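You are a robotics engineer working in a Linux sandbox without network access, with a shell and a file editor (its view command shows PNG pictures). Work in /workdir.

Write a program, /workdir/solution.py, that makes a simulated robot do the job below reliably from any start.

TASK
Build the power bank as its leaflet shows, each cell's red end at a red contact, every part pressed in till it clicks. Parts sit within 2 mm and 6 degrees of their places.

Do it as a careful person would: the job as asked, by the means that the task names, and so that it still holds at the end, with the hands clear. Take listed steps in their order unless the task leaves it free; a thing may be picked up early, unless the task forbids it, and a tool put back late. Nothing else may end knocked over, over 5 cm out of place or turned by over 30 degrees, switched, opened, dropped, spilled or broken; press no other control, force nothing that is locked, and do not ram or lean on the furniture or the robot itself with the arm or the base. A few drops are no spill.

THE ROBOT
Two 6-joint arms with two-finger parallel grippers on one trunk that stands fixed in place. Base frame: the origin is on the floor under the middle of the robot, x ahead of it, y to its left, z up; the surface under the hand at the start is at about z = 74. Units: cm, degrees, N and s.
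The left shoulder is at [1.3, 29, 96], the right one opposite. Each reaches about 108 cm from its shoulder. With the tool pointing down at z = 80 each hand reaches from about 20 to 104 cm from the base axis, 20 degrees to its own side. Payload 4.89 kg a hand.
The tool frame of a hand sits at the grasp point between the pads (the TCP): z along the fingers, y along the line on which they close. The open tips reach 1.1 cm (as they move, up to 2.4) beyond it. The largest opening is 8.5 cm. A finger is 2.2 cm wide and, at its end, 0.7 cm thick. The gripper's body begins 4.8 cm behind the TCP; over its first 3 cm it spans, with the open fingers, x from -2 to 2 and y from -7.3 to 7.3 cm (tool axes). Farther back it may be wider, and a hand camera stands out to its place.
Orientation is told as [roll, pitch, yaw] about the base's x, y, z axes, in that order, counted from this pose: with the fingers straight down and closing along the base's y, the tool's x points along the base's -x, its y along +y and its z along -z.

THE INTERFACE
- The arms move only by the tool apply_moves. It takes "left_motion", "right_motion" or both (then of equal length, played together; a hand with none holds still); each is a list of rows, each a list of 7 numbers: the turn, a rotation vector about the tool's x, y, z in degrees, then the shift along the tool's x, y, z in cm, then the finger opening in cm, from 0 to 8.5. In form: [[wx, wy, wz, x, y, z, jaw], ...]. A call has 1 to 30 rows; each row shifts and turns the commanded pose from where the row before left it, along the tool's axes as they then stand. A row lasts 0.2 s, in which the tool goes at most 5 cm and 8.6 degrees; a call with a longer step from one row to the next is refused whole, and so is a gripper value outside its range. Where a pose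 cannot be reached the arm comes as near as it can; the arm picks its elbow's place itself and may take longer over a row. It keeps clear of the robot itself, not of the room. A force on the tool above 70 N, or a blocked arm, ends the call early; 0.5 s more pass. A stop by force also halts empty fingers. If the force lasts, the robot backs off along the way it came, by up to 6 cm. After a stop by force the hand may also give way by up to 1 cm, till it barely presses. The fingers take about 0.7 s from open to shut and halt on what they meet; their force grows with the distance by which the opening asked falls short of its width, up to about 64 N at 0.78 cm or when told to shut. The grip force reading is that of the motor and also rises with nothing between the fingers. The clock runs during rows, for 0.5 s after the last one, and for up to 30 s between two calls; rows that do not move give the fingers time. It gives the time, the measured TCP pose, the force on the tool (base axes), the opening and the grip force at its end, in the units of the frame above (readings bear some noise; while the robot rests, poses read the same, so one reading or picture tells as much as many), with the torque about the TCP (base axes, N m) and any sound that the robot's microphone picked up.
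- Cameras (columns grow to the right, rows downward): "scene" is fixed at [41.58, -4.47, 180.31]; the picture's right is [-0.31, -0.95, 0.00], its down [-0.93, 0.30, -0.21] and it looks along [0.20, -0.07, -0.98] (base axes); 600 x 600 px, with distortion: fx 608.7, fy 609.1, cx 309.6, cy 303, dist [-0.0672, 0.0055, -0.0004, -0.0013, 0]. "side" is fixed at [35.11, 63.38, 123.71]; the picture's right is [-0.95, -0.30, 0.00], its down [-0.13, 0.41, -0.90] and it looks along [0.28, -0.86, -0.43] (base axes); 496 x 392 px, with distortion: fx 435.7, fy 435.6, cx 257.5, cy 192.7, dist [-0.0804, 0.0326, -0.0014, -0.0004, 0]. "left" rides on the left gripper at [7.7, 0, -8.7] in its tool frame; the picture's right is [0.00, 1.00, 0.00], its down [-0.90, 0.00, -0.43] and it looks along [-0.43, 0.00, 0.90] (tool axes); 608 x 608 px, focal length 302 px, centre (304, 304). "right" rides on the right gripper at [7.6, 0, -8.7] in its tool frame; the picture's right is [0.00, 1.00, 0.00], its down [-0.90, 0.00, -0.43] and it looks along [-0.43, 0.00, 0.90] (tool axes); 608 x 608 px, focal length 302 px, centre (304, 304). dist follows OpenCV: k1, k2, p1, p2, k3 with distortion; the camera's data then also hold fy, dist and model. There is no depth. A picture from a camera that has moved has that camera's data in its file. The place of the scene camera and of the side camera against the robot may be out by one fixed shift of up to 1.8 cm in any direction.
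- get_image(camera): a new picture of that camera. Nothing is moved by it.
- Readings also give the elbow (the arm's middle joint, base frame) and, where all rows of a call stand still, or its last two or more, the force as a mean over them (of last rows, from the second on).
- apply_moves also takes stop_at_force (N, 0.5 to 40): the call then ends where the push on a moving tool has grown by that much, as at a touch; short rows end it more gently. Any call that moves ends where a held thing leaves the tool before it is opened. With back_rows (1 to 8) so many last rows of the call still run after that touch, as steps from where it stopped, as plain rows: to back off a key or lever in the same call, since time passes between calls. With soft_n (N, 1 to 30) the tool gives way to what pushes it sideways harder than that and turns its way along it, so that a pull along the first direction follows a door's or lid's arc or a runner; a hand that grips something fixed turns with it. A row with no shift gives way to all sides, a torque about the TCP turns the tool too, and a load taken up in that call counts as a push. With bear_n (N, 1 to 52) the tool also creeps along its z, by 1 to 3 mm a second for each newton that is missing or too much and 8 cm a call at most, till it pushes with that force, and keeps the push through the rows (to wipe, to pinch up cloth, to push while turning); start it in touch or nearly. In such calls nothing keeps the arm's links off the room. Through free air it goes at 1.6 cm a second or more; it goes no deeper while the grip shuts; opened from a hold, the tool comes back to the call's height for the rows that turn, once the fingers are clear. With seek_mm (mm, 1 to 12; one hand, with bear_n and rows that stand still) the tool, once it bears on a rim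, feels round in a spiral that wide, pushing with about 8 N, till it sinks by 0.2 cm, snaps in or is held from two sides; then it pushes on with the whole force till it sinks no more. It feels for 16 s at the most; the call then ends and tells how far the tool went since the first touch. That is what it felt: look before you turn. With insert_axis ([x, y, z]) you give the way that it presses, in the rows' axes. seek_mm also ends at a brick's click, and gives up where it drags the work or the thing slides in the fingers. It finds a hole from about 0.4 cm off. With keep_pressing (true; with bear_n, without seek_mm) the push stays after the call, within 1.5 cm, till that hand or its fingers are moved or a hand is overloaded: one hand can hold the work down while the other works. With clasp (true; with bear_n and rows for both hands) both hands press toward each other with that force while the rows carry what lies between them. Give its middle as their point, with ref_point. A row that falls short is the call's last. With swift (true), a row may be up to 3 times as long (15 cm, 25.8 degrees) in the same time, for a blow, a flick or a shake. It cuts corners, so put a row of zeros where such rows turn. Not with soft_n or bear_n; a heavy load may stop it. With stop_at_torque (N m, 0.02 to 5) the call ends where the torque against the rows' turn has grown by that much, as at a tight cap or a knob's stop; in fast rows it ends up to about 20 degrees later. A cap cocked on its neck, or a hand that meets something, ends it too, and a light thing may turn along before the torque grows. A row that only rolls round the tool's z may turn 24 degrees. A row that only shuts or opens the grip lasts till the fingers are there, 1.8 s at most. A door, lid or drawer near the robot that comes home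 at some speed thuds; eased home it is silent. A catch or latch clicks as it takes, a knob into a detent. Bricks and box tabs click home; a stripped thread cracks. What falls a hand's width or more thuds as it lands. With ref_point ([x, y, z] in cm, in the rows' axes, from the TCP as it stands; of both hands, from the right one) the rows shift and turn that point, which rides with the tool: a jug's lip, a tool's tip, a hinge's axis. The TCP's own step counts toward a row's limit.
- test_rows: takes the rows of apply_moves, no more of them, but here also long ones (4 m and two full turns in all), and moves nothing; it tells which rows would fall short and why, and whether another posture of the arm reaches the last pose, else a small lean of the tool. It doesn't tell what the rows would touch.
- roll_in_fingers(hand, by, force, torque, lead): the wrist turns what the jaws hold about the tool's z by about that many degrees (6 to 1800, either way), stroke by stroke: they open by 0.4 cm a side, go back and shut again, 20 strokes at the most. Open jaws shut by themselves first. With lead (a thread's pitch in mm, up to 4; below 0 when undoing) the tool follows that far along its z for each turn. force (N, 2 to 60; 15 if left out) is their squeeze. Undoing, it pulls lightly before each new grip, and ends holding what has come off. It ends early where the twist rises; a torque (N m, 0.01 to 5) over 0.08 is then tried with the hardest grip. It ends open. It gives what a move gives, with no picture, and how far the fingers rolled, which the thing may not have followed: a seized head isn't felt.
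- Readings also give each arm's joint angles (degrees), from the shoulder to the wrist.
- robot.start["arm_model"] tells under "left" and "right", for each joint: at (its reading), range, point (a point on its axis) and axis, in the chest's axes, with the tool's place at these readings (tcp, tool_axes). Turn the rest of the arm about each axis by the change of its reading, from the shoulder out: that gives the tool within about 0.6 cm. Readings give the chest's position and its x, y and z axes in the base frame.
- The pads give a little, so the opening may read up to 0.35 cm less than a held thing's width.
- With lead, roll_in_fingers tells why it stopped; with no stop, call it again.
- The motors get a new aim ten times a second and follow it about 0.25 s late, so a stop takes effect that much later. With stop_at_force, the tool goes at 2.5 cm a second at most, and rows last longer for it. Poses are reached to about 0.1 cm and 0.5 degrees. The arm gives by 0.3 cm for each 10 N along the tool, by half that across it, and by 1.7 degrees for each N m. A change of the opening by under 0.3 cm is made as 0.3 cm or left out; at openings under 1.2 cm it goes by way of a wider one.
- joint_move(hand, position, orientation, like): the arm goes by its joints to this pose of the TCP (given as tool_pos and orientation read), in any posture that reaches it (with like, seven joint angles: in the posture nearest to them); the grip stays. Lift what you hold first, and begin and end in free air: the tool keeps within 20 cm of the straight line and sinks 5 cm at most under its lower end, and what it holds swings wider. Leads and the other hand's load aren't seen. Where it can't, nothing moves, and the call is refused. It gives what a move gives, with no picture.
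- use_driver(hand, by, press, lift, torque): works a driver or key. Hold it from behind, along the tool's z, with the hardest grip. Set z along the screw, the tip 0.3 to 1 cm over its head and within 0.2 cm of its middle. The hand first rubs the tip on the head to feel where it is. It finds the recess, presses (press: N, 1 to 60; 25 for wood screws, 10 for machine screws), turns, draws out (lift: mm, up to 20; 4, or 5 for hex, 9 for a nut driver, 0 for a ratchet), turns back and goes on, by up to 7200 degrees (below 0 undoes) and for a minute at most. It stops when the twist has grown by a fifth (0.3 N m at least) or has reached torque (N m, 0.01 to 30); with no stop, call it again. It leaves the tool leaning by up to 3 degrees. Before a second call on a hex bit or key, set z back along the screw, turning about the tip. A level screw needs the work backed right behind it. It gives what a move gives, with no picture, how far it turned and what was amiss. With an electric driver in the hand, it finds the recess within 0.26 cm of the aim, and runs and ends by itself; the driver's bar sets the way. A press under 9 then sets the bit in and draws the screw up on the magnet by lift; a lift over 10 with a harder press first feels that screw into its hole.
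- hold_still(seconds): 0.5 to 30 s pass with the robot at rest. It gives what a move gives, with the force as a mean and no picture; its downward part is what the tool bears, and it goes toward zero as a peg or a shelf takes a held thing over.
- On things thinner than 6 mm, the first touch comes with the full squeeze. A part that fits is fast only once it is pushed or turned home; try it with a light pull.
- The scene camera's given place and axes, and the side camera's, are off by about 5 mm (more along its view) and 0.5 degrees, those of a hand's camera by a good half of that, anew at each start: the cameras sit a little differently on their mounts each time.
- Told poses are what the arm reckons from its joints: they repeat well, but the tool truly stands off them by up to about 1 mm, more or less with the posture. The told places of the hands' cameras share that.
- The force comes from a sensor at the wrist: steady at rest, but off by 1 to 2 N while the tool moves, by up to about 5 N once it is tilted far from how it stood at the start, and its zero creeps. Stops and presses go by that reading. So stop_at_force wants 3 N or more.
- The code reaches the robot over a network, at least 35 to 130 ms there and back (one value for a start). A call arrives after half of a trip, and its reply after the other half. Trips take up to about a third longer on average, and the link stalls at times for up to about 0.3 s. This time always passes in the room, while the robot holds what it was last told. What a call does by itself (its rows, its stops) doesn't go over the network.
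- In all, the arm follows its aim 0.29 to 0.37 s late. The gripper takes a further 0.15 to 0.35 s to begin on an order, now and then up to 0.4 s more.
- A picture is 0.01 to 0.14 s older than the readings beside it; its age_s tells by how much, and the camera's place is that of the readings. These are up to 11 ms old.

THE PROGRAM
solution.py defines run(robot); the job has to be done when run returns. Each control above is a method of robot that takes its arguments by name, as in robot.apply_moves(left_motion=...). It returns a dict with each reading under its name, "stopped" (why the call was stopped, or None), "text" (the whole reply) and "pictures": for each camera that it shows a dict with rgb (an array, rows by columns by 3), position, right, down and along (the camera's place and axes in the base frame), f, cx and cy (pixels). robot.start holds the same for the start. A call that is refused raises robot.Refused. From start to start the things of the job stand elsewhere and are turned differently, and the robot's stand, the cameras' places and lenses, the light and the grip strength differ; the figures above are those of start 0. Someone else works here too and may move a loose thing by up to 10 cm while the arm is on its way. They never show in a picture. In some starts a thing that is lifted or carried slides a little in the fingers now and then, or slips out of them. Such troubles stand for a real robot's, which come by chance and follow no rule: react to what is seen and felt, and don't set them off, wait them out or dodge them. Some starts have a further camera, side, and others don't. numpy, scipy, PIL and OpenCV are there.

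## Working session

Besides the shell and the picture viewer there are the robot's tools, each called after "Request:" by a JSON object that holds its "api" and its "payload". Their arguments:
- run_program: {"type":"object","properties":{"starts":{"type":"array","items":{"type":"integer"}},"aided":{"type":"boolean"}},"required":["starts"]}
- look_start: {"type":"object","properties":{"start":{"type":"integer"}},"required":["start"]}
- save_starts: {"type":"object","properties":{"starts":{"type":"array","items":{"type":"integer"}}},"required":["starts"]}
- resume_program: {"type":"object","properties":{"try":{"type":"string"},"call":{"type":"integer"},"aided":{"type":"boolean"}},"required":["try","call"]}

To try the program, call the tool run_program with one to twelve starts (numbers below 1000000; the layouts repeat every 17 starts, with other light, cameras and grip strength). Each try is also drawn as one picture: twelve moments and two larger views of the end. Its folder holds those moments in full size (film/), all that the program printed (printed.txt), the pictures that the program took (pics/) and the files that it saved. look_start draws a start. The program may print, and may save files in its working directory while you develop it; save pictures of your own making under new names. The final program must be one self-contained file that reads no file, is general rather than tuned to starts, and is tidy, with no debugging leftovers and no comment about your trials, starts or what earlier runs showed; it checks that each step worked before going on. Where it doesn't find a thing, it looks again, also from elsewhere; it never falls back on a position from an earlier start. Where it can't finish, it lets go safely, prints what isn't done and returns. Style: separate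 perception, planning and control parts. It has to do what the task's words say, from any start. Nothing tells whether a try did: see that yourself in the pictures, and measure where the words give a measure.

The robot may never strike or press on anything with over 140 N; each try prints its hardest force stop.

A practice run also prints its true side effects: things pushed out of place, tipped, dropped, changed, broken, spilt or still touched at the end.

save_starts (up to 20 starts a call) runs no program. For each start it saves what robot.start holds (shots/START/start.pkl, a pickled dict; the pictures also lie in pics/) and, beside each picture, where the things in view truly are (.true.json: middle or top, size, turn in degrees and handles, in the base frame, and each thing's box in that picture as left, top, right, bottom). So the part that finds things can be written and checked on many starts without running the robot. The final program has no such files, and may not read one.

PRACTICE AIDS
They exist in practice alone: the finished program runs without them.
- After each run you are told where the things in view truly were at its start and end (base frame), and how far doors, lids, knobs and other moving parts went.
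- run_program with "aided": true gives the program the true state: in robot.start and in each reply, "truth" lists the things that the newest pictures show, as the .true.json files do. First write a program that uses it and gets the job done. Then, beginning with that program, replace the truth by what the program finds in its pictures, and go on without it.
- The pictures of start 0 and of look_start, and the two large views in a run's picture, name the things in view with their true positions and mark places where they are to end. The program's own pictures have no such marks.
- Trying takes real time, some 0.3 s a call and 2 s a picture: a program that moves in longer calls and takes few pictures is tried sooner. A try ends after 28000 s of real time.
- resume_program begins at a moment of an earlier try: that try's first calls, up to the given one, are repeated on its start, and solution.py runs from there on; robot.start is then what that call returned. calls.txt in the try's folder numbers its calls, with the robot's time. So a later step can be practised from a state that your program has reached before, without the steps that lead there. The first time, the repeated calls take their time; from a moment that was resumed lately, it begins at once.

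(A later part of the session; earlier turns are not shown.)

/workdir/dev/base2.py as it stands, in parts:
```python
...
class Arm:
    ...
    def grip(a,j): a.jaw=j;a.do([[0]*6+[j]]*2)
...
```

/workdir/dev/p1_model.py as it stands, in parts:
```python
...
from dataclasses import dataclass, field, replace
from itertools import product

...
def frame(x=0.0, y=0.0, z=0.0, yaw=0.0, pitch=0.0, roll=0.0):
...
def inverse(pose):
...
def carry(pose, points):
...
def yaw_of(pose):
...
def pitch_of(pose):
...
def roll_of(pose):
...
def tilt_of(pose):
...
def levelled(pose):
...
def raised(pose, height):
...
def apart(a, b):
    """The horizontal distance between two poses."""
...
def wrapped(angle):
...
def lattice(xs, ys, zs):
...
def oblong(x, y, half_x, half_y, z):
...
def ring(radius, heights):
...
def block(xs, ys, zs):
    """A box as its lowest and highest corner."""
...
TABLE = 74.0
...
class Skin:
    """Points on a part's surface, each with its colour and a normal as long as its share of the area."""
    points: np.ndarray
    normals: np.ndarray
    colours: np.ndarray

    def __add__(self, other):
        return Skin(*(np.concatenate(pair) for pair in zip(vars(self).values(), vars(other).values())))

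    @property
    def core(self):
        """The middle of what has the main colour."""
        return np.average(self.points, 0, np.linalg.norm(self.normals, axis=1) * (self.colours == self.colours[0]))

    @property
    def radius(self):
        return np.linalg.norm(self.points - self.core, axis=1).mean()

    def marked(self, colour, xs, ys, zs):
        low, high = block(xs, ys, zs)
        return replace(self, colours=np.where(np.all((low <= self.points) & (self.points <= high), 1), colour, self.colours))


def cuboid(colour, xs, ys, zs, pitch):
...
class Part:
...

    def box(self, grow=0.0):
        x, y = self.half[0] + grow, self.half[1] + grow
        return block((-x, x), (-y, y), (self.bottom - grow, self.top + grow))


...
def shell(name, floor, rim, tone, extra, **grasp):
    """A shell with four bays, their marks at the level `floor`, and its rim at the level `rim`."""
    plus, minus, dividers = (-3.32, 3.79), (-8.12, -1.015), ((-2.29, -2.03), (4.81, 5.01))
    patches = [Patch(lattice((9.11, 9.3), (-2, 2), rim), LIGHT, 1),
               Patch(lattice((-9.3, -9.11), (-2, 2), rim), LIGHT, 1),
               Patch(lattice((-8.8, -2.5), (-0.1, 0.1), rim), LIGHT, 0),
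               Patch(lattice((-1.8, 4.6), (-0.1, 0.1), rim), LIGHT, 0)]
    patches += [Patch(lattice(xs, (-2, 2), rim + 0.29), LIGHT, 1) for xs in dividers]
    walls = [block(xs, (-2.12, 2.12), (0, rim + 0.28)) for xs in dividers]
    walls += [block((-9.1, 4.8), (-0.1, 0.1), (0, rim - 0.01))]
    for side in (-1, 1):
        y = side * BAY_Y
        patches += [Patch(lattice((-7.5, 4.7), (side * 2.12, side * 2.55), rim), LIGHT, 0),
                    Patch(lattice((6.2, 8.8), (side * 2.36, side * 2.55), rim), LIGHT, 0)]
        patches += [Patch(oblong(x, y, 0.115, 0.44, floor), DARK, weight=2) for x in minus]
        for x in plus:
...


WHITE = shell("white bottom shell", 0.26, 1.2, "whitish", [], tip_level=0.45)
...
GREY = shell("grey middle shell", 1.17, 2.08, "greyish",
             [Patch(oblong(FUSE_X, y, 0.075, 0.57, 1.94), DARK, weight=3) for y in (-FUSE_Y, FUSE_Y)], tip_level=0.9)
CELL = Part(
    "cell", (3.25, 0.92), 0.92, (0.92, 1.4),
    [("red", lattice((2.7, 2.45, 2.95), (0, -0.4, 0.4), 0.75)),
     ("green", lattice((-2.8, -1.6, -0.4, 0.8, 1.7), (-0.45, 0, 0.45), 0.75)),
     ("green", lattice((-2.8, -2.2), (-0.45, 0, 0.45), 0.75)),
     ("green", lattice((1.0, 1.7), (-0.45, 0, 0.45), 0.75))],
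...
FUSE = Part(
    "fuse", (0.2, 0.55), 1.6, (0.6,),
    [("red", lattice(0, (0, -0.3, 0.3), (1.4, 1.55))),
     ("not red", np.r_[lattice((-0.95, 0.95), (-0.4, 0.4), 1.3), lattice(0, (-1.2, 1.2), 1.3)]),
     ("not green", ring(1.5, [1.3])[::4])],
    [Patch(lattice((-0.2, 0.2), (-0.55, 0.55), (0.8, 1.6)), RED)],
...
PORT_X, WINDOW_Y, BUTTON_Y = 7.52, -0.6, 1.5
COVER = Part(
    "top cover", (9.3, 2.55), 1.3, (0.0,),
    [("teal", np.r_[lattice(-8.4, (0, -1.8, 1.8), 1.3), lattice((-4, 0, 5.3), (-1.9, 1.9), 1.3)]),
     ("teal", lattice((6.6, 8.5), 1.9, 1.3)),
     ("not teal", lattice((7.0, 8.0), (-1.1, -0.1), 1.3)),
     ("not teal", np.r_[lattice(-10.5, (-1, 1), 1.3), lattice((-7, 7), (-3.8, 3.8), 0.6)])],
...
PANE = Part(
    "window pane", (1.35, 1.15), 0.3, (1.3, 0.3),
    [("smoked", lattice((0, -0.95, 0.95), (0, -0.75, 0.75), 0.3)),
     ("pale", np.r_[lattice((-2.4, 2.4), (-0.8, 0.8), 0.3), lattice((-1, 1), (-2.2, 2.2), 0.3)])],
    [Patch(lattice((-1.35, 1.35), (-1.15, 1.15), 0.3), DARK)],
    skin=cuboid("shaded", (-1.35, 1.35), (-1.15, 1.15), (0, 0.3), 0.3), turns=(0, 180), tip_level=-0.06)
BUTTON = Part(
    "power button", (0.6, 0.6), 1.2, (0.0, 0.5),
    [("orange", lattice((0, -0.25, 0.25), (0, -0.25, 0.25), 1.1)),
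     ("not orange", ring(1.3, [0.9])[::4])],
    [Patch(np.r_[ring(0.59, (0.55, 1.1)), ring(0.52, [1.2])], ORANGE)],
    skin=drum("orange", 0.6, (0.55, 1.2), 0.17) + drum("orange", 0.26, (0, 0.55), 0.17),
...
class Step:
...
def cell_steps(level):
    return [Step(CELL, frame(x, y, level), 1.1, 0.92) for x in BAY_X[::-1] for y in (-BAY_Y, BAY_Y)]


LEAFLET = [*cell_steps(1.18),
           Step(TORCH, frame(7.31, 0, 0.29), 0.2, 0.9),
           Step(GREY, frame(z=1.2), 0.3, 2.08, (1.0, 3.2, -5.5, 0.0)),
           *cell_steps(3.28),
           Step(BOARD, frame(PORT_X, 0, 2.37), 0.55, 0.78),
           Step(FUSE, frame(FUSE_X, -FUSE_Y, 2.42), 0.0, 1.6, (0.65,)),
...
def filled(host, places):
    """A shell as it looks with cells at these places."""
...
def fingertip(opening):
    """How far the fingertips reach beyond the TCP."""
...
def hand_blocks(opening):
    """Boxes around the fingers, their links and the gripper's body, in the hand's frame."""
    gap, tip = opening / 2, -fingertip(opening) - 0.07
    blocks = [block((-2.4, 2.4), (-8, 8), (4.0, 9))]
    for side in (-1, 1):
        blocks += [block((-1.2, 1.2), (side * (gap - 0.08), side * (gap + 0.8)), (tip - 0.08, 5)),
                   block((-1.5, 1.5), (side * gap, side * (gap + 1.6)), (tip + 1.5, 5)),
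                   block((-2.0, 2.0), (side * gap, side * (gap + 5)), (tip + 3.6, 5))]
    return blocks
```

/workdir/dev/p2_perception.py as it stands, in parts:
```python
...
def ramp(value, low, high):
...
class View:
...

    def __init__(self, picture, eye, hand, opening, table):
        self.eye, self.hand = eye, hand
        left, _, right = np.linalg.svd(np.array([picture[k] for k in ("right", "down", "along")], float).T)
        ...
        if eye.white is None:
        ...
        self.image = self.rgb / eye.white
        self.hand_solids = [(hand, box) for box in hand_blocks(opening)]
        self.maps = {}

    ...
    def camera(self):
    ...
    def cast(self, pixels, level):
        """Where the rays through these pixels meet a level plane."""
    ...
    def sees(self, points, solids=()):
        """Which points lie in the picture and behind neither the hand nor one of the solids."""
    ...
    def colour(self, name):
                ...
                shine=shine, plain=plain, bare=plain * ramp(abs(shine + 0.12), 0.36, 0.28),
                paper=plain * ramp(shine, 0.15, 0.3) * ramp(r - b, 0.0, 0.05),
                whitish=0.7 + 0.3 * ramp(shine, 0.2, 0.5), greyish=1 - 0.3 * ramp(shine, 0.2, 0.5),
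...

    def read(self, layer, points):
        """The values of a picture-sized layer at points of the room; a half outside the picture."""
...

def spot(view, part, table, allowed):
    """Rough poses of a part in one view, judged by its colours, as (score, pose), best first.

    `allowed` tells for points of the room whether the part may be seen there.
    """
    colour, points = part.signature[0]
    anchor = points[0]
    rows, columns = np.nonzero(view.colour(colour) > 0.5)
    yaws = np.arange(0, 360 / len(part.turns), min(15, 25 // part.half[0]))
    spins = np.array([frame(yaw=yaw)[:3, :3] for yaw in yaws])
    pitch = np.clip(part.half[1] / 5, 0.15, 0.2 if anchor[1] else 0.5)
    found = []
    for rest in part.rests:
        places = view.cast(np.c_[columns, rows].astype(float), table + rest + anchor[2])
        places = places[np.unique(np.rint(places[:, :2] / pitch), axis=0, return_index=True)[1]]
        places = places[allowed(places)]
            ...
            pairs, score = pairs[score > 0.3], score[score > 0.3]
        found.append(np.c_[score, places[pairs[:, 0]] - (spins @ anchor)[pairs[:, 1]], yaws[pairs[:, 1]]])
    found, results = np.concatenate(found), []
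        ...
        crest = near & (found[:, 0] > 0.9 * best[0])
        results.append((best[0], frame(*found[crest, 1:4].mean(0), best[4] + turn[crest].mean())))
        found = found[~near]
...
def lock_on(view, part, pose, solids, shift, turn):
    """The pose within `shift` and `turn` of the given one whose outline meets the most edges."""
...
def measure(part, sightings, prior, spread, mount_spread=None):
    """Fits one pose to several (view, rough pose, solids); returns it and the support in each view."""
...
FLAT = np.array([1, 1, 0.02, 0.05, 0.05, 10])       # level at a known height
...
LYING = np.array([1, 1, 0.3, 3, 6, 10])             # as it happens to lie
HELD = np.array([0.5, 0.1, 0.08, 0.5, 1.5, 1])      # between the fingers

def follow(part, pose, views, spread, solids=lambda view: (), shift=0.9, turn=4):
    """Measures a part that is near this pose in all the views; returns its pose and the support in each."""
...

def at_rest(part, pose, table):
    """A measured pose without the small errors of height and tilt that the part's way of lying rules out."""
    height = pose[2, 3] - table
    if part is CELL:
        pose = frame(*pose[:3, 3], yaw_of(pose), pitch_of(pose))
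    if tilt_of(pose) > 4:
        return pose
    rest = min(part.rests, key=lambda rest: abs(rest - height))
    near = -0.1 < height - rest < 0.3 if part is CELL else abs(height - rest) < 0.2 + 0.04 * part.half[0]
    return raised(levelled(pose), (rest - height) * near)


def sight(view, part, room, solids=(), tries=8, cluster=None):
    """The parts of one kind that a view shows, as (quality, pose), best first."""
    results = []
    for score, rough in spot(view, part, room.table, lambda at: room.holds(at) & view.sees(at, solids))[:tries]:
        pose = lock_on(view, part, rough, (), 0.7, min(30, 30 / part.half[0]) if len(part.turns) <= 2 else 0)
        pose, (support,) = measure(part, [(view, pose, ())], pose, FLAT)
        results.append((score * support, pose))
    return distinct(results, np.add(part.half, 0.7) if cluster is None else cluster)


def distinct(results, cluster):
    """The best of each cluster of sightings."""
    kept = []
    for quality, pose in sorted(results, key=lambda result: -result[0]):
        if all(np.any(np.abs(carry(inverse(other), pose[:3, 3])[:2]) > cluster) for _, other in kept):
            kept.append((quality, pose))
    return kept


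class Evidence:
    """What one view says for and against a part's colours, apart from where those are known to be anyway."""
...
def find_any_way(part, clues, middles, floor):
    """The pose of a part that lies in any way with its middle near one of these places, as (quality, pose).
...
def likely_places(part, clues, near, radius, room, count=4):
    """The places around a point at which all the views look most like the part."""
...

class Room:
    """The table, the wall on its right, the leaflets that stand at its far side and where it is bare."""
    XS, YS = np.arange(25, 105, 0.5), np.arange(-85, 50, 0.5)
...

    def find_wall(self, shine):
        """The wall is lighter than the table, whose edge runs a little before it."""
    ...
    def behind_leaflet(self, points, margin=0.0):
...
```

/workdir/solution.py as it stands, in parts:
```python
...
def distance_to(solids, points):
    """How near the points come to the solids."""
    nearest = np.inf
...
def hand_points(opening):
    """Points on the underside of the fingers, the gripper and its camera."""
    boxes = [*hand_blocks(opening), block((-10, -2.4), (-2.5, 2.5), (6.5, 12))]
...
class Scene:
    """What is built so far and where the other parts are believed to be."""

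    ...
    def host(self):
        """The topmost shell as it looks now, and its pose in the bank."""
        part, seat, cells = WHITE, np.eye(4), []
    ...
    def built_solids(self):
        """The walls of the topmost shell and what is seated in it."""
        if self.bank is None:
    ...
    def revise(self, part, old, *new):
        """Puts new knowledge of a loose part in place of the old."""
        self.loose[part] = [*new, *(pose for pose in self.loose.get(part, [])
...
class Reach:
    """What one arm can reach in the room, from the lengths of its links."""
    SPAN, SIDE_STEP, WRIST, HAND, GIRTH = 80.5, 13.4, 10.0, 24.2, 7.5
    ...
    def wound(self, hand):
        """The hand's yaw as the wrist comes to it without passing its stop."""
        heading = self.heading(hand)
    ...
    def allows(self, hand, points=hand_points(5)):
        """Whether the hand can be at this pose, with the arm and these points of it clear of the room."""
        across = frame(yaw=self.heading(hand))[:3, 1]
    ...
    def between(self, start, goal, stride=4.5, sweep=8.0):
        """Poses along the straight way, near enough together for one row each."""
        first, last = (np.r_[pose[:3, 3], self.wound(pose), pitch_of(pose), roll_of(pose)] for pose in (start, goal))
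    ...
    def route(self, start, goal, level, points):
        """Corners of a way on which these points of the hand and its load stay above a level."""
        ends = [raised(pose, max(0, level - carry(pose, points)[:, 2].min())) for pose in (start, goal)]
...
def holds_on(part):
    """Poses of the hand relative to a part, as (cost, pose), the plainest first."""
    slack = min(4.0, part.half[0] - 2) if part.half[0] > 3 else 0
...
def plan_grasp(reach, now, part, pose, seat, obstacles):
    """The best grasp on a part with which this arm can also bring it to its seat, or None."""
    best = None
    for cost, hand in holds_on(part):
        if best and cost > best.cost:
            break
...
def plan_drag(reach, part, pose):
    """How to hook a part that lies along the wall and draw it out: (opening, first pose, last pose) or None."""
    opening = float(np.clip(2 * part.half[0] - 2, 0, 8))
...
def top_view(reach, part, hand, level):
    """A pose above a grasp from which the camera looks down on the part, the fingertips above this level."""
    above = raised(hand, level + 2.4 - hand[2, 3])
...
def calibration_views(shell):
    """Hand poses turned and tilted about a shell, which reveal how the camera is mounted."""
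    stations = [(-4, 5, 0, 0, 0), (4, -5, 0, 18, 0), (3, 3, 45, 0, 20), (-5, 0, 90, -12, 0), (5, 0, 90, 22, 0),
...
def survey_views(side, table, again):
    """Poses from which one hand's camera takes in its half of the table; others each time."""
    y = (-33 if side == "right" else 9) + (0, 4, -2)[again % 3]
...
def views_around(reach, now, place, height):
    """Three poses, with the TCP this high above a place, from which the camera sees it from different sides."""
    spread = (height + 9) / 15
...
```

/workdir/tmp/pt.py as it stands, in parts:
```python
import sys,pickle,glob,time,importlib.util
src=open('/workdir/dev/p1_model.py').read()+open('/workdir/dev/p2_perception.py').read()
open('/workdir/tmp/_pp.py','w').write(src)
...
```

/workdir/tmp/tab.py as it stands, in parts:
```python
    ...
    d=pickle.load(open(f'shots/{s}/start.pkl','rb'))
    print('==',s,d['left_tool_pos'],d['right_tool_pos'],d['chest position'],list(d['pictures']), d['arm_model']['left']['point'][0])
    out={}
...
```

```bash
cd /workdir; cp -r dev dev_ctx5_backup; python3 - <<'E'
import re
def sub(f,a,b,n=1):
    s=open(f).read();assert s.count(a)>=1,(f,a);open(f,'w').write(s.replace(a,b) if n==0 else s.replace(a,b,n))
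f='dev/p1_model.py'
sub(f,'''    def box(self, grow=0.0):''','''    @property
    def surface(self):
        return (self.skin or cuboid("any", *self.box().T, 0.4)).points

    def middle(self, pose):
        return carry(pose, self.box().mean(0))

    def box(self, grow=0.0):''')
sub(f,'''    walls += [block((-9.1, 4.8), (-0.1, 0.1), (0, rim - 0.01))]''','''    walls += [block((-9.1, 4.8), (-0.1, 0.1), (0, rim - 0.01)), block((-9.3, 9.3), (-2.55, 2.55), (0, floor - 0.02))]''')
sub(f,'''Step(CELL, frame(x, y, level), 1.1, 0.92)''','''Step(CELL, frame(x, y, level), 1.2, 0.92)''')
sub(f,'''    gap, tip = opening / 2, -fingertip(opening) - 0.07
    blocks = [block((-2.4, 2.4), (-8, 8), (4.0, 9))]
    for side in (-1, 1):
        blocks += [block((-1.2, 1.2), (side * (gap - 0.08), side * (gap + 0.8)), (tip - 0.08, 5)),
                   block((-1.5, 1.5), (side * gap, side * (gap + 1.6)), (tip + 1.5, 5)),
                   block((-2.0, 2.0), (side * gap, side * (gap + 5)), (tip + 3.6, 5))]''','''    gap, tip = opening / 2, -fingertip(opening) - 0.05
    blocks = [block((-2.3, 2.3), (-7.9, 7.9), (4.1, 9))]
    for side in (-1, 1):
        blocks += [block((-1.1, 1.1), (side * gap, side * (gap + 0.7)), (tip, 5)),
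                   block((-1.4, 1.4), (side * (gap + 0.1), side * (gap + 1.5)), (tip + 1.6, 5)),
                   block((-1.9, 1.9), (side * (gap + 0.1), side * (gap + 4.9)), (tip + 3.7, 5))]''')
sub(f,'from itertools import product','from functools import lru_cache\nfrom itertools import product')
f='dev/p2_perception.py'
sub(f,'''    def __init__(self, picture, eye, hand, opening, table):
        self.eye, self.hand = eye, hand''','''    def __init__(self, picture, eye, hand, opening, table, load=()):
        self.eye, self.hand, self.load = eye, hand, load''')
sub(f,'''[(hand, box) for box in hand_blocks(opening)]''','''[(hand, box + [[-0.1], [0.1]]) for box in hand_blocks(opening)]''')
sub(f,'''def spot(view, part, table, allowed):
    """Rough poses of a part in one view, judged by its colours, as (score, pose), best first.

    `allowed` tells for points of the room whether the part may be seen there.
    """
    colour, points = part.signature[0]
    anchor = points[0]
''','''def spot(view, part, lies, allowed):
    """Rough poses of a part in one view, judged by its colours, as (score, pose), best first.

    `lies` are poses that give the heights and tilts to be tried.
    `allowed` tells for points of the room whether the part may be seen there.
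    """
    colour, points = part.signature[0]
    anchor = points[0]
''')
sub(f,'''    spins = np.array([frame(yaw=yaw)[:3, :3] for yaw in yaws])
    pitch = np.clip(part.half[1] / 5, 0.15, 0.2 if anchor[1] else 0.5)
    found = []
    for rest in part.rests:
        places = view.cast(np.c_[columns, rows].astype(float), table + rest + anchor[2])''','''    pitch = np.clip(part.half[1] / 5, 0.15, 0.2 if anchor[1] else 0.5)
    found = []
    for index, lie in enumerate(lies):
        spins = np.array([(frame(yaw=yaw) @ lie)[:3, :3] for yaw in yaws])
        places = view.cast(np.c_[columns, rows].astype(float), carry(lie, anchor)[2])''')
sub(f,'''        found.append(np.c_[score, places[pairs[:, 0]] - (spins @ anchor)[pairs[:, 1]], yaws[pairs[:, 1]]])''','''        origins = places[pairs[:, 0]] - (spins @ anchor)[pairs[:, 1]]
        found.append(np.c_[score, origins[:, :2], np.full(len(score), index), yaws[pairs[:, 1]]])''')
sub(f,'''        results.append((best[0], frame(*found[crest, 1:4].mean(0), best[4] + turn[crest].mean())))''','''        results.append((best[0], frame(*found[crest, 1:3].mean(0), 0, best[4] + turn[crest].mean()) @ lies[int(best[3])]))''')
sub(f,'''HELD = np''','''FALLEN = np.array([1, 1, 1, 10, 10, 10])            # on top of other things
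HELD = np''')
s=open(f).read()
a=s.index('def at_rest');b=s.index('def distinct')
s=s[:a]+'''def at_rest(part, pose, table):
    """A measured pose without the errors that the part's roundness and its way of lying rule out."""
    height = pose[2, 3] - table
    if part is CELL:
        pose = frame(*pose[:3, 3], yaw_of(pose), pitch_of(pose))
    if part is PANE and tilt_of(pose) > 90:
        pose = pose @ frame(z=PANE.top, roll=180)
    if tilt_of(pose) > 4:
        heading = np.degrees(np.arctan2(pose[1, 2], pose[0, 2]))
        return frame(*pose[:3, 3], heading, tilt_of(pose)) if part is BUTTON else pose
    rest = min(part.rests, key=lambda rest: abs(rest - height))
    near = -0.1 < height - rest < 0.3 if part is CELL else abs(height - rest) < 0.2 + 0.04 * part.half[0]
    return raised(levelled(pose), 0.5 * (rest - height) * near)


def fit_alone(view, part, rough, spread):
    """Measures a spotted part in the one view; returns its pose and the support."""
    pose = lock_on(view, part, rough, (), 0.7, min(30, 30 / part.half[0]) if len(part.turns) <= 2 else 0)
    pose, (support,) = measure(part, [(view, pose, ())], pose, spread)
    return pose, support


def sight(view, part, room, solids=(), tries=8):
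    """The parts of one kind that a view shows lying level, as (quality, pose), best first."""
    results, lies = [], [frame(z=room.table + rest) for rest in part.rests]
    for score, rough in spot(view, part, lies, lambda at: room.holds(at) & view.sees(at, solids))[:tries]:
        pose, support = fit_alone(view, part, rough, FLAT)
        results.append((score * support, pose))
    return distinct(results, np.add(part.half, 0.7))


'''+s[b:]
s=s.replace('''class Room:
''','''def find_right_side_up(part, views, lies, allowed):
    """Poses, near one of these lies, that all the views bear out, as (quality, pose)."""
    spotted = [(score, rough, view) for view in views for score, rough in spot(view, part, lies, allowed)[:12]]
    results = []
    for _, rough, view in sorted(spotted, key=lambda result: -result[0])[:12]:
        pose, _ = fit_alone(view, part, rough, FALLEN * [1, 1, 0.02, 1, 1, 1] if part.half[0] > 5 else FLAT)
        pose, support = follow(part, pose, views, FALLEN)
        results.append((np.mean(support) if min(support) > 0.4 else 0, pose))
    return [(quality, pose) for quality, pose in results if quality > 0.55]


def find_fallen(part, views, near, radius, room, lies, known, solids):
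    """Where the views seem to show a part that lies in any way around a point, as (quality, pose), best first."""
    def allowed(points):
        return room.holds(points) & (np.linalg.norm((points - near)[..., :2], axis=-1) < radius + part.half[0])

    results = [(1 + quality, pose) for quality, pose in find_right_side_up(part, views, lies, allowed)] if lies else []
    if part.skin:
        clues = [Evidence(view, part, known, solids) for view in views]
        for place in likely_places(part, clues, near, radius, room, 2 + int(radius / 5)):
            quality, rough = find_any_way(part, clues, [place], room.table - 0.05)
            pose, support = follow(part, rough, views, FALLEN / 3, lambda view: solids, 0.4)
            results.append((quality, pose if min(support) > 0.55 else rough))
    return distinct([(quality, at_rest(part, pose, room.table)) for quality, pose in results if quality > 0.1], 1.5)


def clutter(views, points):
    """The share of these points on the floor that no view shows to be free."""
    return 1 - np.max([view.read(view.colour("floor"), points) for view in views], 0).mean()


class Room:
''')
s=s.replace('''                paper=plain''','''                floor=ramp(np.maximum(r, -b), 0.25, 0.15) * ramp(shine, -0.6, -0.4),
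                paper=plain''')
s=s.replace('''    def find_wall(self, shine):''','''    def lay_bare(self, pose, box):
        """Notes that there is only the table under this solid."""
        local = carry(inverse(pose), lattice(self.XS, self.YS, self.table))[:, :2]
        self.bare |= np.all((box[0, :2] < local) & (local < box[1, :2]), axis=1).reshape(self.bare.shape)

    def find_wall(self, shine):''')
open(f,'w').write(s)
E
cat > dev/p3_planning.py <<'E'


# ===================================================================== Planning

LOOSE_TOP = 2.5     # no loose part stands higher above the table


def distance_to(solids, points):
    """How near the points come to the solids."""
    nearest = np.inf
    for pose, box in solids:
        local = carry(inverse(pose), points)
        nearest = min(nearest, np.linalg.norm(local - np.clip(local, *box), axis=-1).min())
    return nearest


@lru_cache(maxsize=256)
def hand_points(opening):
    """Points on the underside of the fingers, the gripper and its camera."""
    boxes = [*hand_blocks(opening), block((-10, -2.4), (-2.5, 2.5), (6.5, 12)), block((-3.8, 3.8), (-3, 3), (7.8, 18)),
             block((-5, 5), (-5, 5), (18, 30))]
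    return np.concatenate([lattice(np.linspace(low[0], high[0], 8), np.linspace(low[1], high[1], 4), low[2])
                           for low, high in boxes])


class Relief:
    """How high the known things stand, as a map of the table."""
    CORNER, GRAIN, SIZE = np.array([10, -90]), 0.1, np.array([1000, 1500])

    def __init__(self, solids, table):
        self.heights = np.full(self.SIZE[::-1], table, np.float32)
        for corners in sorted((carry(pose, lattice(*box.T)) for pose, box in solids), key=lambda at: at[:, 2].max()):
            cv2.fillConvexPoly(self.heights, cv2.convexHull(self.cells(corners)), corners[:, 2].max())

    def cells(self, points):
        return np.int32(np.clip(np.rint((points[:, :2] - self.CORNER) / self.GRAIN), 0, self.SIZE - 1))

    def clearance(self, points):
        x, y = self.cells(points).T
        return np.min(points[:, 2] - self.heights[y, x])

    def leeway(self, hand, opening, width):
        """How far a hand that closes from this opening to this width could still sink."""
        return min(self.clearance(carry(hand, hand_points(round(gap, 1)))) for gap in (opening, width))

    def crowds(self, hand, opening):
        """Whether something stands right beside the open fingers."""
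        return self.clearance(carry(hand, hand_points(round(opening + 0.6, 1)) * [1.25, 1, 1])) < -0.25


class Scene:
    """What is built so far and where the other parts are believed to be."""

    def __init__(self):
        self.room = Room(TABLE)
        self.loose = {}             # for each kind of part its likely poses, the surest first
        self.bank = None            # the pose of the bottom shell, once it lies on the building site
        self.done = []
        self.stray = None           # where the part in work is, unless it is at its first place or held for its seat

    def wanted(self):
        parts = [step.part for step in LEAFLET if step not in self.done]
        return Counter(parts if self.bank is not None else [WHITE, *parts])

    def seat(self, step):
        return self.bank @ step.seat

    def height(self):
        return max([WHITE.top] + [step.seat[2, 3] + step.part.top for step in self.done])

    def layer(self):
        """The topmost shell, its pose in the bank and the steps that are done in it."""
        part, seat, steps = WHITE, np.eye(4), []
        for step in self.done:
            part, seat, steps = (step.part, step.seat, []) if step.part in (GREY, COVER) else (part, seat, [*steps, step])
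        return part, seat, steps

    def host(self):
        """The topmost shell as it looks now, and its pose in the bank."""
        part, seat, steps = self.layer()
        cells = np.array([step.seat[:3, 3] - seat[:3, 3] for step in steps if step.part is CELL])
        return replace(filled(part, cells), rests=(seat[2, 3],)), seat

    def bank_solids(self, grow=0.0):
        if self.bank is None:
            return []
        return [(self.bank, replace(WHITE, top=self.height()).box(grow))]

    def built_solids(self):
        """The walls of the topmost shell and what is seated in it."""
        if self.bank is None:
            return []
        host, place = self.host()
        inside = [(self.seat(step), step.part.box()) for step in self.layer()[2] if step.part is not CELL]
        return [(self.bank @ place, wall) for wall in host.walls or [host.box()]] + inside

    def loose_parts(self, but=None):
        wanted = self.wanted()
        others = wanted - Counter([] if self.stray is None else list(wanted)[:1])
        return [(part, pose) for part, poses in self.loose.items() for pose in poses[:others[part]] if pose is not but]

    def loose_solids(self, but=None):
        return [(pose, part.box()) for part, pose in self.loose_parts(but)]

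    def relief(self, but=None):
        return Relief(self.loose_solids(but) + self.built_solids(), self.room.table)

    def colours(self):
        """Where the known things show their colours, as (colour, points)."""
        things = self.loose_parts() + [(step.part, self.seat(step)) for step in self.layer()[2]]
        known = [(colour, carry(pose, 1.08 * part.skin.points[part.skin.colours == colour]))
                 for part, pose in things if part.skin for colour in set(part.skin.colours)]
        if self.bank is not None:
            known += [("white", carry(self.bank, lattice(*WHITE.box(0.2).T)))]
        if self.layer()[0] is COVER:
            known += [("shaded", carry(self.bank, oblong(PORT_X, WINDOW_Y, 1.5, 1.3, self.height())))]
        return known

    def lies(self, part):
        """The heights and tilts at which a fallen part is looked for right side up."""
        table, top = self.room.table, self.height()
        if part in (CELL, FUSE, BUTTON):
            return []
        if part.skin:
            return [frame(z=table + level) for level in np.arange(0.15, top + 0.5, 0.8)]
        tilts = [frame(roll=roll) for roll in range(-56, 57, 14)] + [frame(pitch=pitch) for pitch in (-12, -6, 6, 12)]
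        return [frame(z=table + top), *(raised(tilt, table - carry(tilt, lattice(*part.box().T))[:, 2].min()) for tilt in tilts)]

    def find(self, part, views, near, radius):
        return find_fallen(part, views, near, radius, self.room, self.lies(part), self.colours(), self.built_solids())

    def seat_under(self, part, pose):
        """The open step in whose seat a part lies ready to be pressed, or None."""
        steps = [step for step in LEAFLET if step not in self.done and step.part is part and self.bank is not None]
        for step, turn in product(steps, part.turns):
            offset = inverse(self.seat(step)) @ pose @ frame(yaw=turn)
            if (step.seat[2, 3] == steps[0].seat[2, 3] and np.all(np.abs(offset[:3, 3]) < [0.2, 0.35, step.release + 0.1])
                    and abs(yaw_of(offset)) < 16 / max(1, part.half[0]) and tilt_of(offset) < 10):
                return step
        return None

    def revise(self, part, old, *new):
        """Puts new knowledge of a loose part in place of the old."""
        self.loose[part] = [*new, *(pose for pose in self.loose.get(part, [])
                                    if pose is not old and all(apart(pose, other) > 1.2 for other in new))]

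    def clearings(self, part, around, but=None):
        """Bare places for a part near a point, lengthwise across the robot's front, the best first."""
        room, others = self.room, self.loose_solids(but) + self.bank_solids()
        length, width = np.maximum(part.half, 2.5)
        footprint = lattice(np.linspace(-length, length, 13), (-width, 0, width), 0.5)
        surround = lattice(np.linspace(-length - 1.7, length + 1.7, 15), np.linspace(-width - 2.4, width + 2.4, 7), 0.5)

        def merit(site):
            points = carry(site, surround)
            bare = room.bare[np.searchsorted(room.XS, points[:, 0]), np.searchsorted(room.YS, points[:, 1])]
            free = min(distance_to(others, carry(site, footprint)), 4.5)
            return 3 * free + 20 * bare.mean() - 0.25 * np.linalg.norm(site[:2, 3] - around)

        sites = [frame(around[0] + x, around[1] + y, room.table, -90) for x in range(-8, 13) for y in range(-12, 15, 2)]
        return sorted(sites, key=merit, reverse=True)


class Reach:
    """What one arm can reach in the room, from the lengths of its links."""
    SPAN, SIDE_STEP, WRIST, HAND, GIRTH = 80.5, 13.4, 10.0, 24.2, 7.5

    def __init__(self, start, side, room):
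        self.shoulder = np.add(start["chest position"], start["arm_model"][side]["point"][0])
        self.inward, self.room = 1 if side == "right" else -1, room
        self.park = frame(74, self.shoulder[1] + 4 * self.inward, room.table + 36)

    def heading(self, hand):
        x, y, _ = carry(hand, (0, 0, self.HAND)) - self.shoulder
        return np.degrees(np.arctan2(y, x) - self.inward * np.arcsin(min(1, self.SIDE_STEP / np.hypot(x, y))))

    def wound(self, hand):
        """The hand's yaw as the wrist comes to it without passing its stop."""
        heading = self.heading(hand)
        return heading + wrapped(yaw_of(hand) - heading)

    def allows(self, hand, points=hand_points(5)):
        """Whether the hand can be at this pose, with the arm and these points of it clear of the room."""
        across = frame(yaw=self.heading(hand))[:3, 1]
        outward = np.cross(across, hand[:3, 2])
        outward /= np.linalg.norm(outward)
        wrist = carry(hand, (0, 0, self.HAND)) - self.WRIST * outward - self.inward * self.SIDE_STEP * across
        points = carry(hand, points)
        return (np.linalg.norm(wrist - self.shoulder) < self.SPAN and outward @ hand[:3, 0] > np.cos(np.radians(163))
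                and min(wrist[1] - self.GIRTH, points[:, 1].min() - 0.3) > self.room.wall
                and wrist[2] - self.GIRTH > self.room.table + LOOSE_TOP + 2
                and not self.room.behind_leaflet(points, 0.5).any())

    def between(self, start, goal, stride=4.5, sweep=8.0):
        """Poses along the straight way, near enough together for one row each."""
        first, last = (np.r_[pose[:3, 3], self.wound(pose), pitch_of(pose), roll_of(pose)] for pose in (start, goal))
        span = last - first
        count = int(max(np.linalg.norm(span[:3]) / stride, np.abs(span[3:]).sum() / sweep)) + 1
        return [frame(*(first + span * k / count)) for k in range(1, count + 1)]

    def route(self, start, goal, level, points):
        """Corners of a way on which these points of the hand and its load stay above a level."""
        ends = [raised(pose, max(0, level - carry(pose, points)[:, 2].min())) for pose in (start, goal)]
        leave, arrive = (frame(0.4 * (58 - pose[0, 3]), 0.4 * (-12 - pose[1, 3]), 2) @ pose for pose in ends)
        righted = [levelled(raised(pose, 2)) for pose in (leave, arrive)]
        for middle in ([], [leave], [arrive], [leave, arrive], righted):
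            corners = [ends[0], *middle, ends[1]]
            poses = [pose for pair in zip(corners, corners[1:]) for pose in self.between(*pair)]
            if all(self.allows(pose, points) for pose in poses[1:-1]):
                break
        return [*corners, goal]


# ---------------------------------------------------------------- grasps for seating

@dataclass(eq=False)
class Grasp:
    pose: np.ndarray            # the part's pose, under the turn in which it will be seated
    hand: np.ndarray            # the hand's pose relative to the part
    opening: float
    cost: float
    grazes: bool                # the fingertips come down to what the part lies on


def holds_on(part):
    """Poses of the hand relative to a part, as (cost, pose), the plainest first."""
    slack = min(4.0, part.half[0] - 2) if part.half[0] > 3 else 0
    holds = []
    for flip, shift, pitch in product((0, 180), np.unique(np.linspace(-slack, slack, 5)), (0, -12, 12, -24, 24)):
        drop = 1.1 * np.sin(np.radians(abs(pitch)))
        level = max(part.tip_level, min(part.bottom + 0.25, part.tip_level) + drop)
        if level < part.top - 0.15:
            hand = frame(part.grip_shift + shift, 0, level, flip, pitch) @ frame(z=fingertip(part.width))
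            holds.append((flip / 300 + abs(shift) / 2 + abs(pitch) / 5, hand))
    return sorted(holds, key=lambda hold: hold[0])


def plan_grasp(reach, now, part, pose, seat, relief, doubt=lambda hand, opening: 0):
    """The best grasp on a part with which this arm can also bring it to its seat, or None.

    `doubt` gives further costs for a pose of the hand.
    """
    best = None
    for cost, hand in holds_on(part):
        if best and cost > best.cost:
            break
        if not reach.allows(seat @ hand):
            continue
        for turn, margin in product(part.turns, (part.margin, 0.7)):
            turned, opening = pose @ frame(yaw=turn), part.width + margin
            place = turned @ hand
            leeway = relief.leeway(place, opening, part.width)
            if leeway > -0.2 and all(reach.allows(raised(place, lift), hand_points(opening)) for lift in (0, 6)):
                winding = sum(abs(reach.wound(place) - reach.wound(other)) for other in (now, seat @ hand))
                crossing = max(0, reach.inward * place[1, 3] - 12)
                total = (cost + winding / 500 + 2 * relief.crowds(place, opening) + 5 * max(0, -leeway) + crossing / 4
                         + part.margin - margin + doubt(place, opening))
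                if not best or total < best.cost:
                    best = Grasp(turned, hand, opening, total, leeway < 0.1)
    return best


def plan_drag(reach, part, pose):
    """How to hook a part that lies along the wall and draw it out: (opening, first pose, last pose) or None."""
    opening = float(np.clip(2 * part.half[0] - 2, 0, 8))
    facing = levelled(pose) @ frame(yaw=90 if pose[0, 0] < 0 else -90)
    way = next((way for way in range(2, 18) if reach.allows(frame(*pose[:3, 3] + (0, way, 3)))), None)
    for (flip, pitch), shift in product(((0, -27), (0, -32), (180, 45), (180, 52)), (0, -0.35, 0.35)):
        lean = np.radians(abs(pitch))
        behind = part.half[1] + 0.3 + 1.1 * np.cos(lean) + (part.top - part.bottom) * np.tan(lean)
        tips = facing @ frame(behind, shift * opening, part.bottom + 0.25 + 1.1 * np.sin(lean), flip, pitch)
        hook = tips @ frame(z=fingertip(opening))
        if way and reach.allows(hook, hand_points(opening)):
            return opening, hook, frame(y=way + 2.5) @ hook
    return None


# ---------------------------------------------------------------- righting a fallen part

@dataclass(eq=False)
class Pinch:
    hand: np.ndarray            # the hand's pose in the room
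    width: float
    opening: float
    lean: float                 # the hand's pitch when it puts the part down again
    cost: float
    grazes: bool


def closings(part, pose):
    """Attitudes of a hand over a part, each with the angle between its closing line and the part's nearest axis."""
    axes = np.concatenate([(pose @ frame(yaw=turn))[:3, :3].T for turn in part.turns])
    angles = {(round(np.degrees(np.arctan2(-x, y))), round(share * np.clip(np.degrees(np.arcsin(z)), -26, 26)))
              for x, y, z in [*axes, *-axes, *ring(1, [0])[::2]] if abs(z) < 0.9 for share in (0, 1)}
    attitudes = [frame(yaw=yaw, roll=roll) for yaw, roll in sorted(angles)]
    return [(attitude, np.degrees(np.arccos(min(1, np.abs(axes @ attitude[:3, 1]).max())))) for attitude in attitudes]


def bite(points):
    """Where fingers around x = 0 meet these points: (middle, width, level up to which they hold), or None."""
    across = points[np.abs(points[:, 0]) < 1.25, 1]
    if not len(across):
        return None
    sides = [points[(np.abs(points[:, 0]) < 0.9) & (np.abs(points[:, 1] - y) < 0.03), 2] for y in (across.min(), across.max())]
    if min(map(len, sides)) == 0:
        return None
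    return (across.min() + across.max()) / 2, np.ptp(across), min((side.mean() + side.max()) / 2 for side in sides)


def best_lean(part, grip, opening):
    """The hand's pitch at which a held part is best put down to bring it nearer to upright, and the cost.

    A fuse can't stand, so it is laid flat.
    """
    leans = np.arange(-25, 66, 5)
    ups = np.c_[-np.sin(np.radians(leans)), 0 * leans, np.cos(np.radians(leans))]
    tilt = np.degrees(np.arccos(np.clip(np.abs(ups @ grip[:3, 0]) if part is FUSE else ups @ grip[:3, 2], -1, 1)))
    fall = (carry(grip, part.surface) @ ups.T).min(0) - (hand_points(round(opening, 1)) @ ups.T).min(0)
    cost = np.minimum(tilt / 12, 4 + np.abs(tilt - 90) / 25) + 3 * np.maximum(fall + 0.1, 0) + np.abs(leans) / 60
    return leans[np.argmin(cost)], cost.min()


def pinches(part, pose, relief, doubt):
    """Ways to take hold of a part however it lies, the best first."""
    points, found = carry(pose, part.surface), []
    for (attitude, skew), pitch in product(closings(part, pose), (0, -10, -20, -30, 15, 30)):
        base = frame(*part.middle(pose)) @ attitude @ frame(pitch=pitch)
        local = carry(inverse(base), points)
        span = min(np.ptp(local[:, 0]) / 2 + 0.5, 8)
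        for share, margin in product(np.linspace(-1, 1, 11), (1.4, 0.7)):
            middle, width, level = bite(local - [share * span, 0, 0]) or (0, np.inf, 0)
            if width + margin > 8.5:
                continue
            hand = base @ frame(share * span, middle, level + fingertip(width))
            leeway = relief.leeway(hand, width + margin, width)
            depth = min(leeway, 0.6)
            if depth > 0.1:
                hand = raised(hand, -depth)
                lean, cost = best_lean(part, inverse(hand) @ pose, width)
                cost += (skew / 8 + 4 * (0.6 - depth) + share ** 2 + abs(pitch) / 25 + abs(roll_of(attitude)) / 40
                         + 1.4 - margin + relief.crowds(hand, width + margin) + doubt(hand, width + margin))
                found.append(Pinch(hand, width, width + margin, lean, cost, leeway < depth + 0.1))
    return sorted(found, key=lambda pinch: pinch.cost)


def plan_put_down(reach, part, grip, lean, sites, relief):
    """A pose of the hand, leaning so much, at which it or its load touches the table at one of these sites."""
    load = carry(grip, part.surface)
    points = np.r_[hand_points(4), load]
    for site, yaw in product(sites[:40], reach.inward * np.array([-90, 90] if part.half[0] > 5 else [-45, 0, -75, 45, 75])):
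        hand = frame(yaw=yaw, pitch=lean)
        x, y, _ = site[:3, 3] - carry(hand, load).mean(0)
        hand = frame(x, y, site[2, 3] - carry(hand, points)[:, 2].min()) @ hand
        if reach.allows(hand) and relief.clearance(carry(hand, points * [1.2, 1.2, 1])) > -0.3:
            return hand
    return None


def fuse_by_its_foot(pose):
    """For a fuse that lies flat: its levelled pose and a pinch that leaves its head free. Otherwise None."""
    if abs(pose[2, 0]) < 0.97:
        return None
    heading = np.degrees(np.arctan2(-pose[1, 2], -pose[0, 2]))
    flat = frame(*carry(pose, (0, 0, 1.2)), heading, -90) @ frame(z=-1.2)
    hand = flat @ frame(-0.15, 0, 0, 180, -90) @ frame(z=fingertip(FUSE.width))
    return flat, Pinch(hand, FUSE.width, FUSE.width + 1, 0, 0, True)


def meeting(table, right, left):
    """The pose of a part at which both hands, posed like this relative to it, lean equally to their own sides."""
    up, across = right[:3, 2] + left[:3, 2], left[:3, 2] - right[:3, 2]
    up, across = up / np.linalg.norm(up), across / np.linalg.norm(across)
    pose = frame(57, 0, table + 9)
    pose[:3, :3] = np.cross(across, up), across, up
    return pose


# ---------------------------------------------------------------- viewpoints

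def top_view(reach, part, hand, level):
    """A pose above a grasp from which the camera looks down on the part, the fingertips above this level."""
    above = raised(hand, level + 2.4 - hand[2, 3])
    forward = levelled(hand)[:3, 0]
    options = [(3, 5), (0, 6), (-4, 8)] if part.half[0] > 5 else [(7, 0), (4, 2), (0, 4), (-4, 6)]
    poses = [frame(*(ahead * forward + [0, 0, rise])) @ above for ahead, rise in options]
    return next((pose for pose in poses if reach.allows(pose)), raised(above, 3))


def seat_views(part, bank, over, now):
    """Poses from which the camera sees the seat past a held part, given the pose right over the seat."""
    if part is CELL:
        x, y, _ = carry(inverse(bank), over[:3, 3])
        ahead = 3 * np.sign(over[:3, 0] @ bank[:3, 0]) - x
        shifts = [bank[:3, :2] @ (ahead, side - y) for side in (-6.5, 6.5)]
    elif part.half[0] > 5:
        shifts = [side * levelled(over)[:3, 1] for side in (-7.5, 7.5)]
    else:
        return [over]
    poses = sorted((frame(*shift) @ over for shift in shifts), key=lambda pose: apart(pose, now))
    return poses[:1] if part is CELL else poses


def calibration_views(shell):
    """Hand poses turned and tilted about a shell, which reveal how the camera is mounted."""
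    stations = [(-4, 5, 0, 0, 0), (4, -5, 0, 18, 0), (3, 3, 45, 0, 20), (-5, 0, 90, -12, 0), (5, 0, 90, 22, 0),
                (0, -3, 135, 0, -20), (-3, -5, 180, 0, 0), (0, 5, 180, 0, 0)]
    return [shell @ frame(x, y, 1, *attitude) @ frame(4, 0, 9) for x, y, *attitude in stations]


def survey_views(side, table, again):
    """Poses from which one hand's camera takes in its half of the table; others each time."""
    y = (-33 if side == "right" else 9) + (0, 4, -2)[again % 3]
    return [frame(x + (0, -4, 3)[again % 3], y, table + 24) for x in (52, 77)]


def views_around(reach, now, place, height):
    """Three poses, with the TCP this high above a place, from which the camera sees it from different sides."""
    spread = (height + 9) / 15
    options = [[frame(*place, yaw) @ frame(7.7 - spread * x, spread * y, height) for x, y in ((10, 0), (-1, 8), (-1, -8))]
               for yaw in (yaw_of(now), 0, -90, 90)]
    options = [[pose for pose in poses if reach.allows(pose) and pose[0, 3] > 30] for poses in options]
    return max(options, key=len)
E
```

```text
(no output)
```

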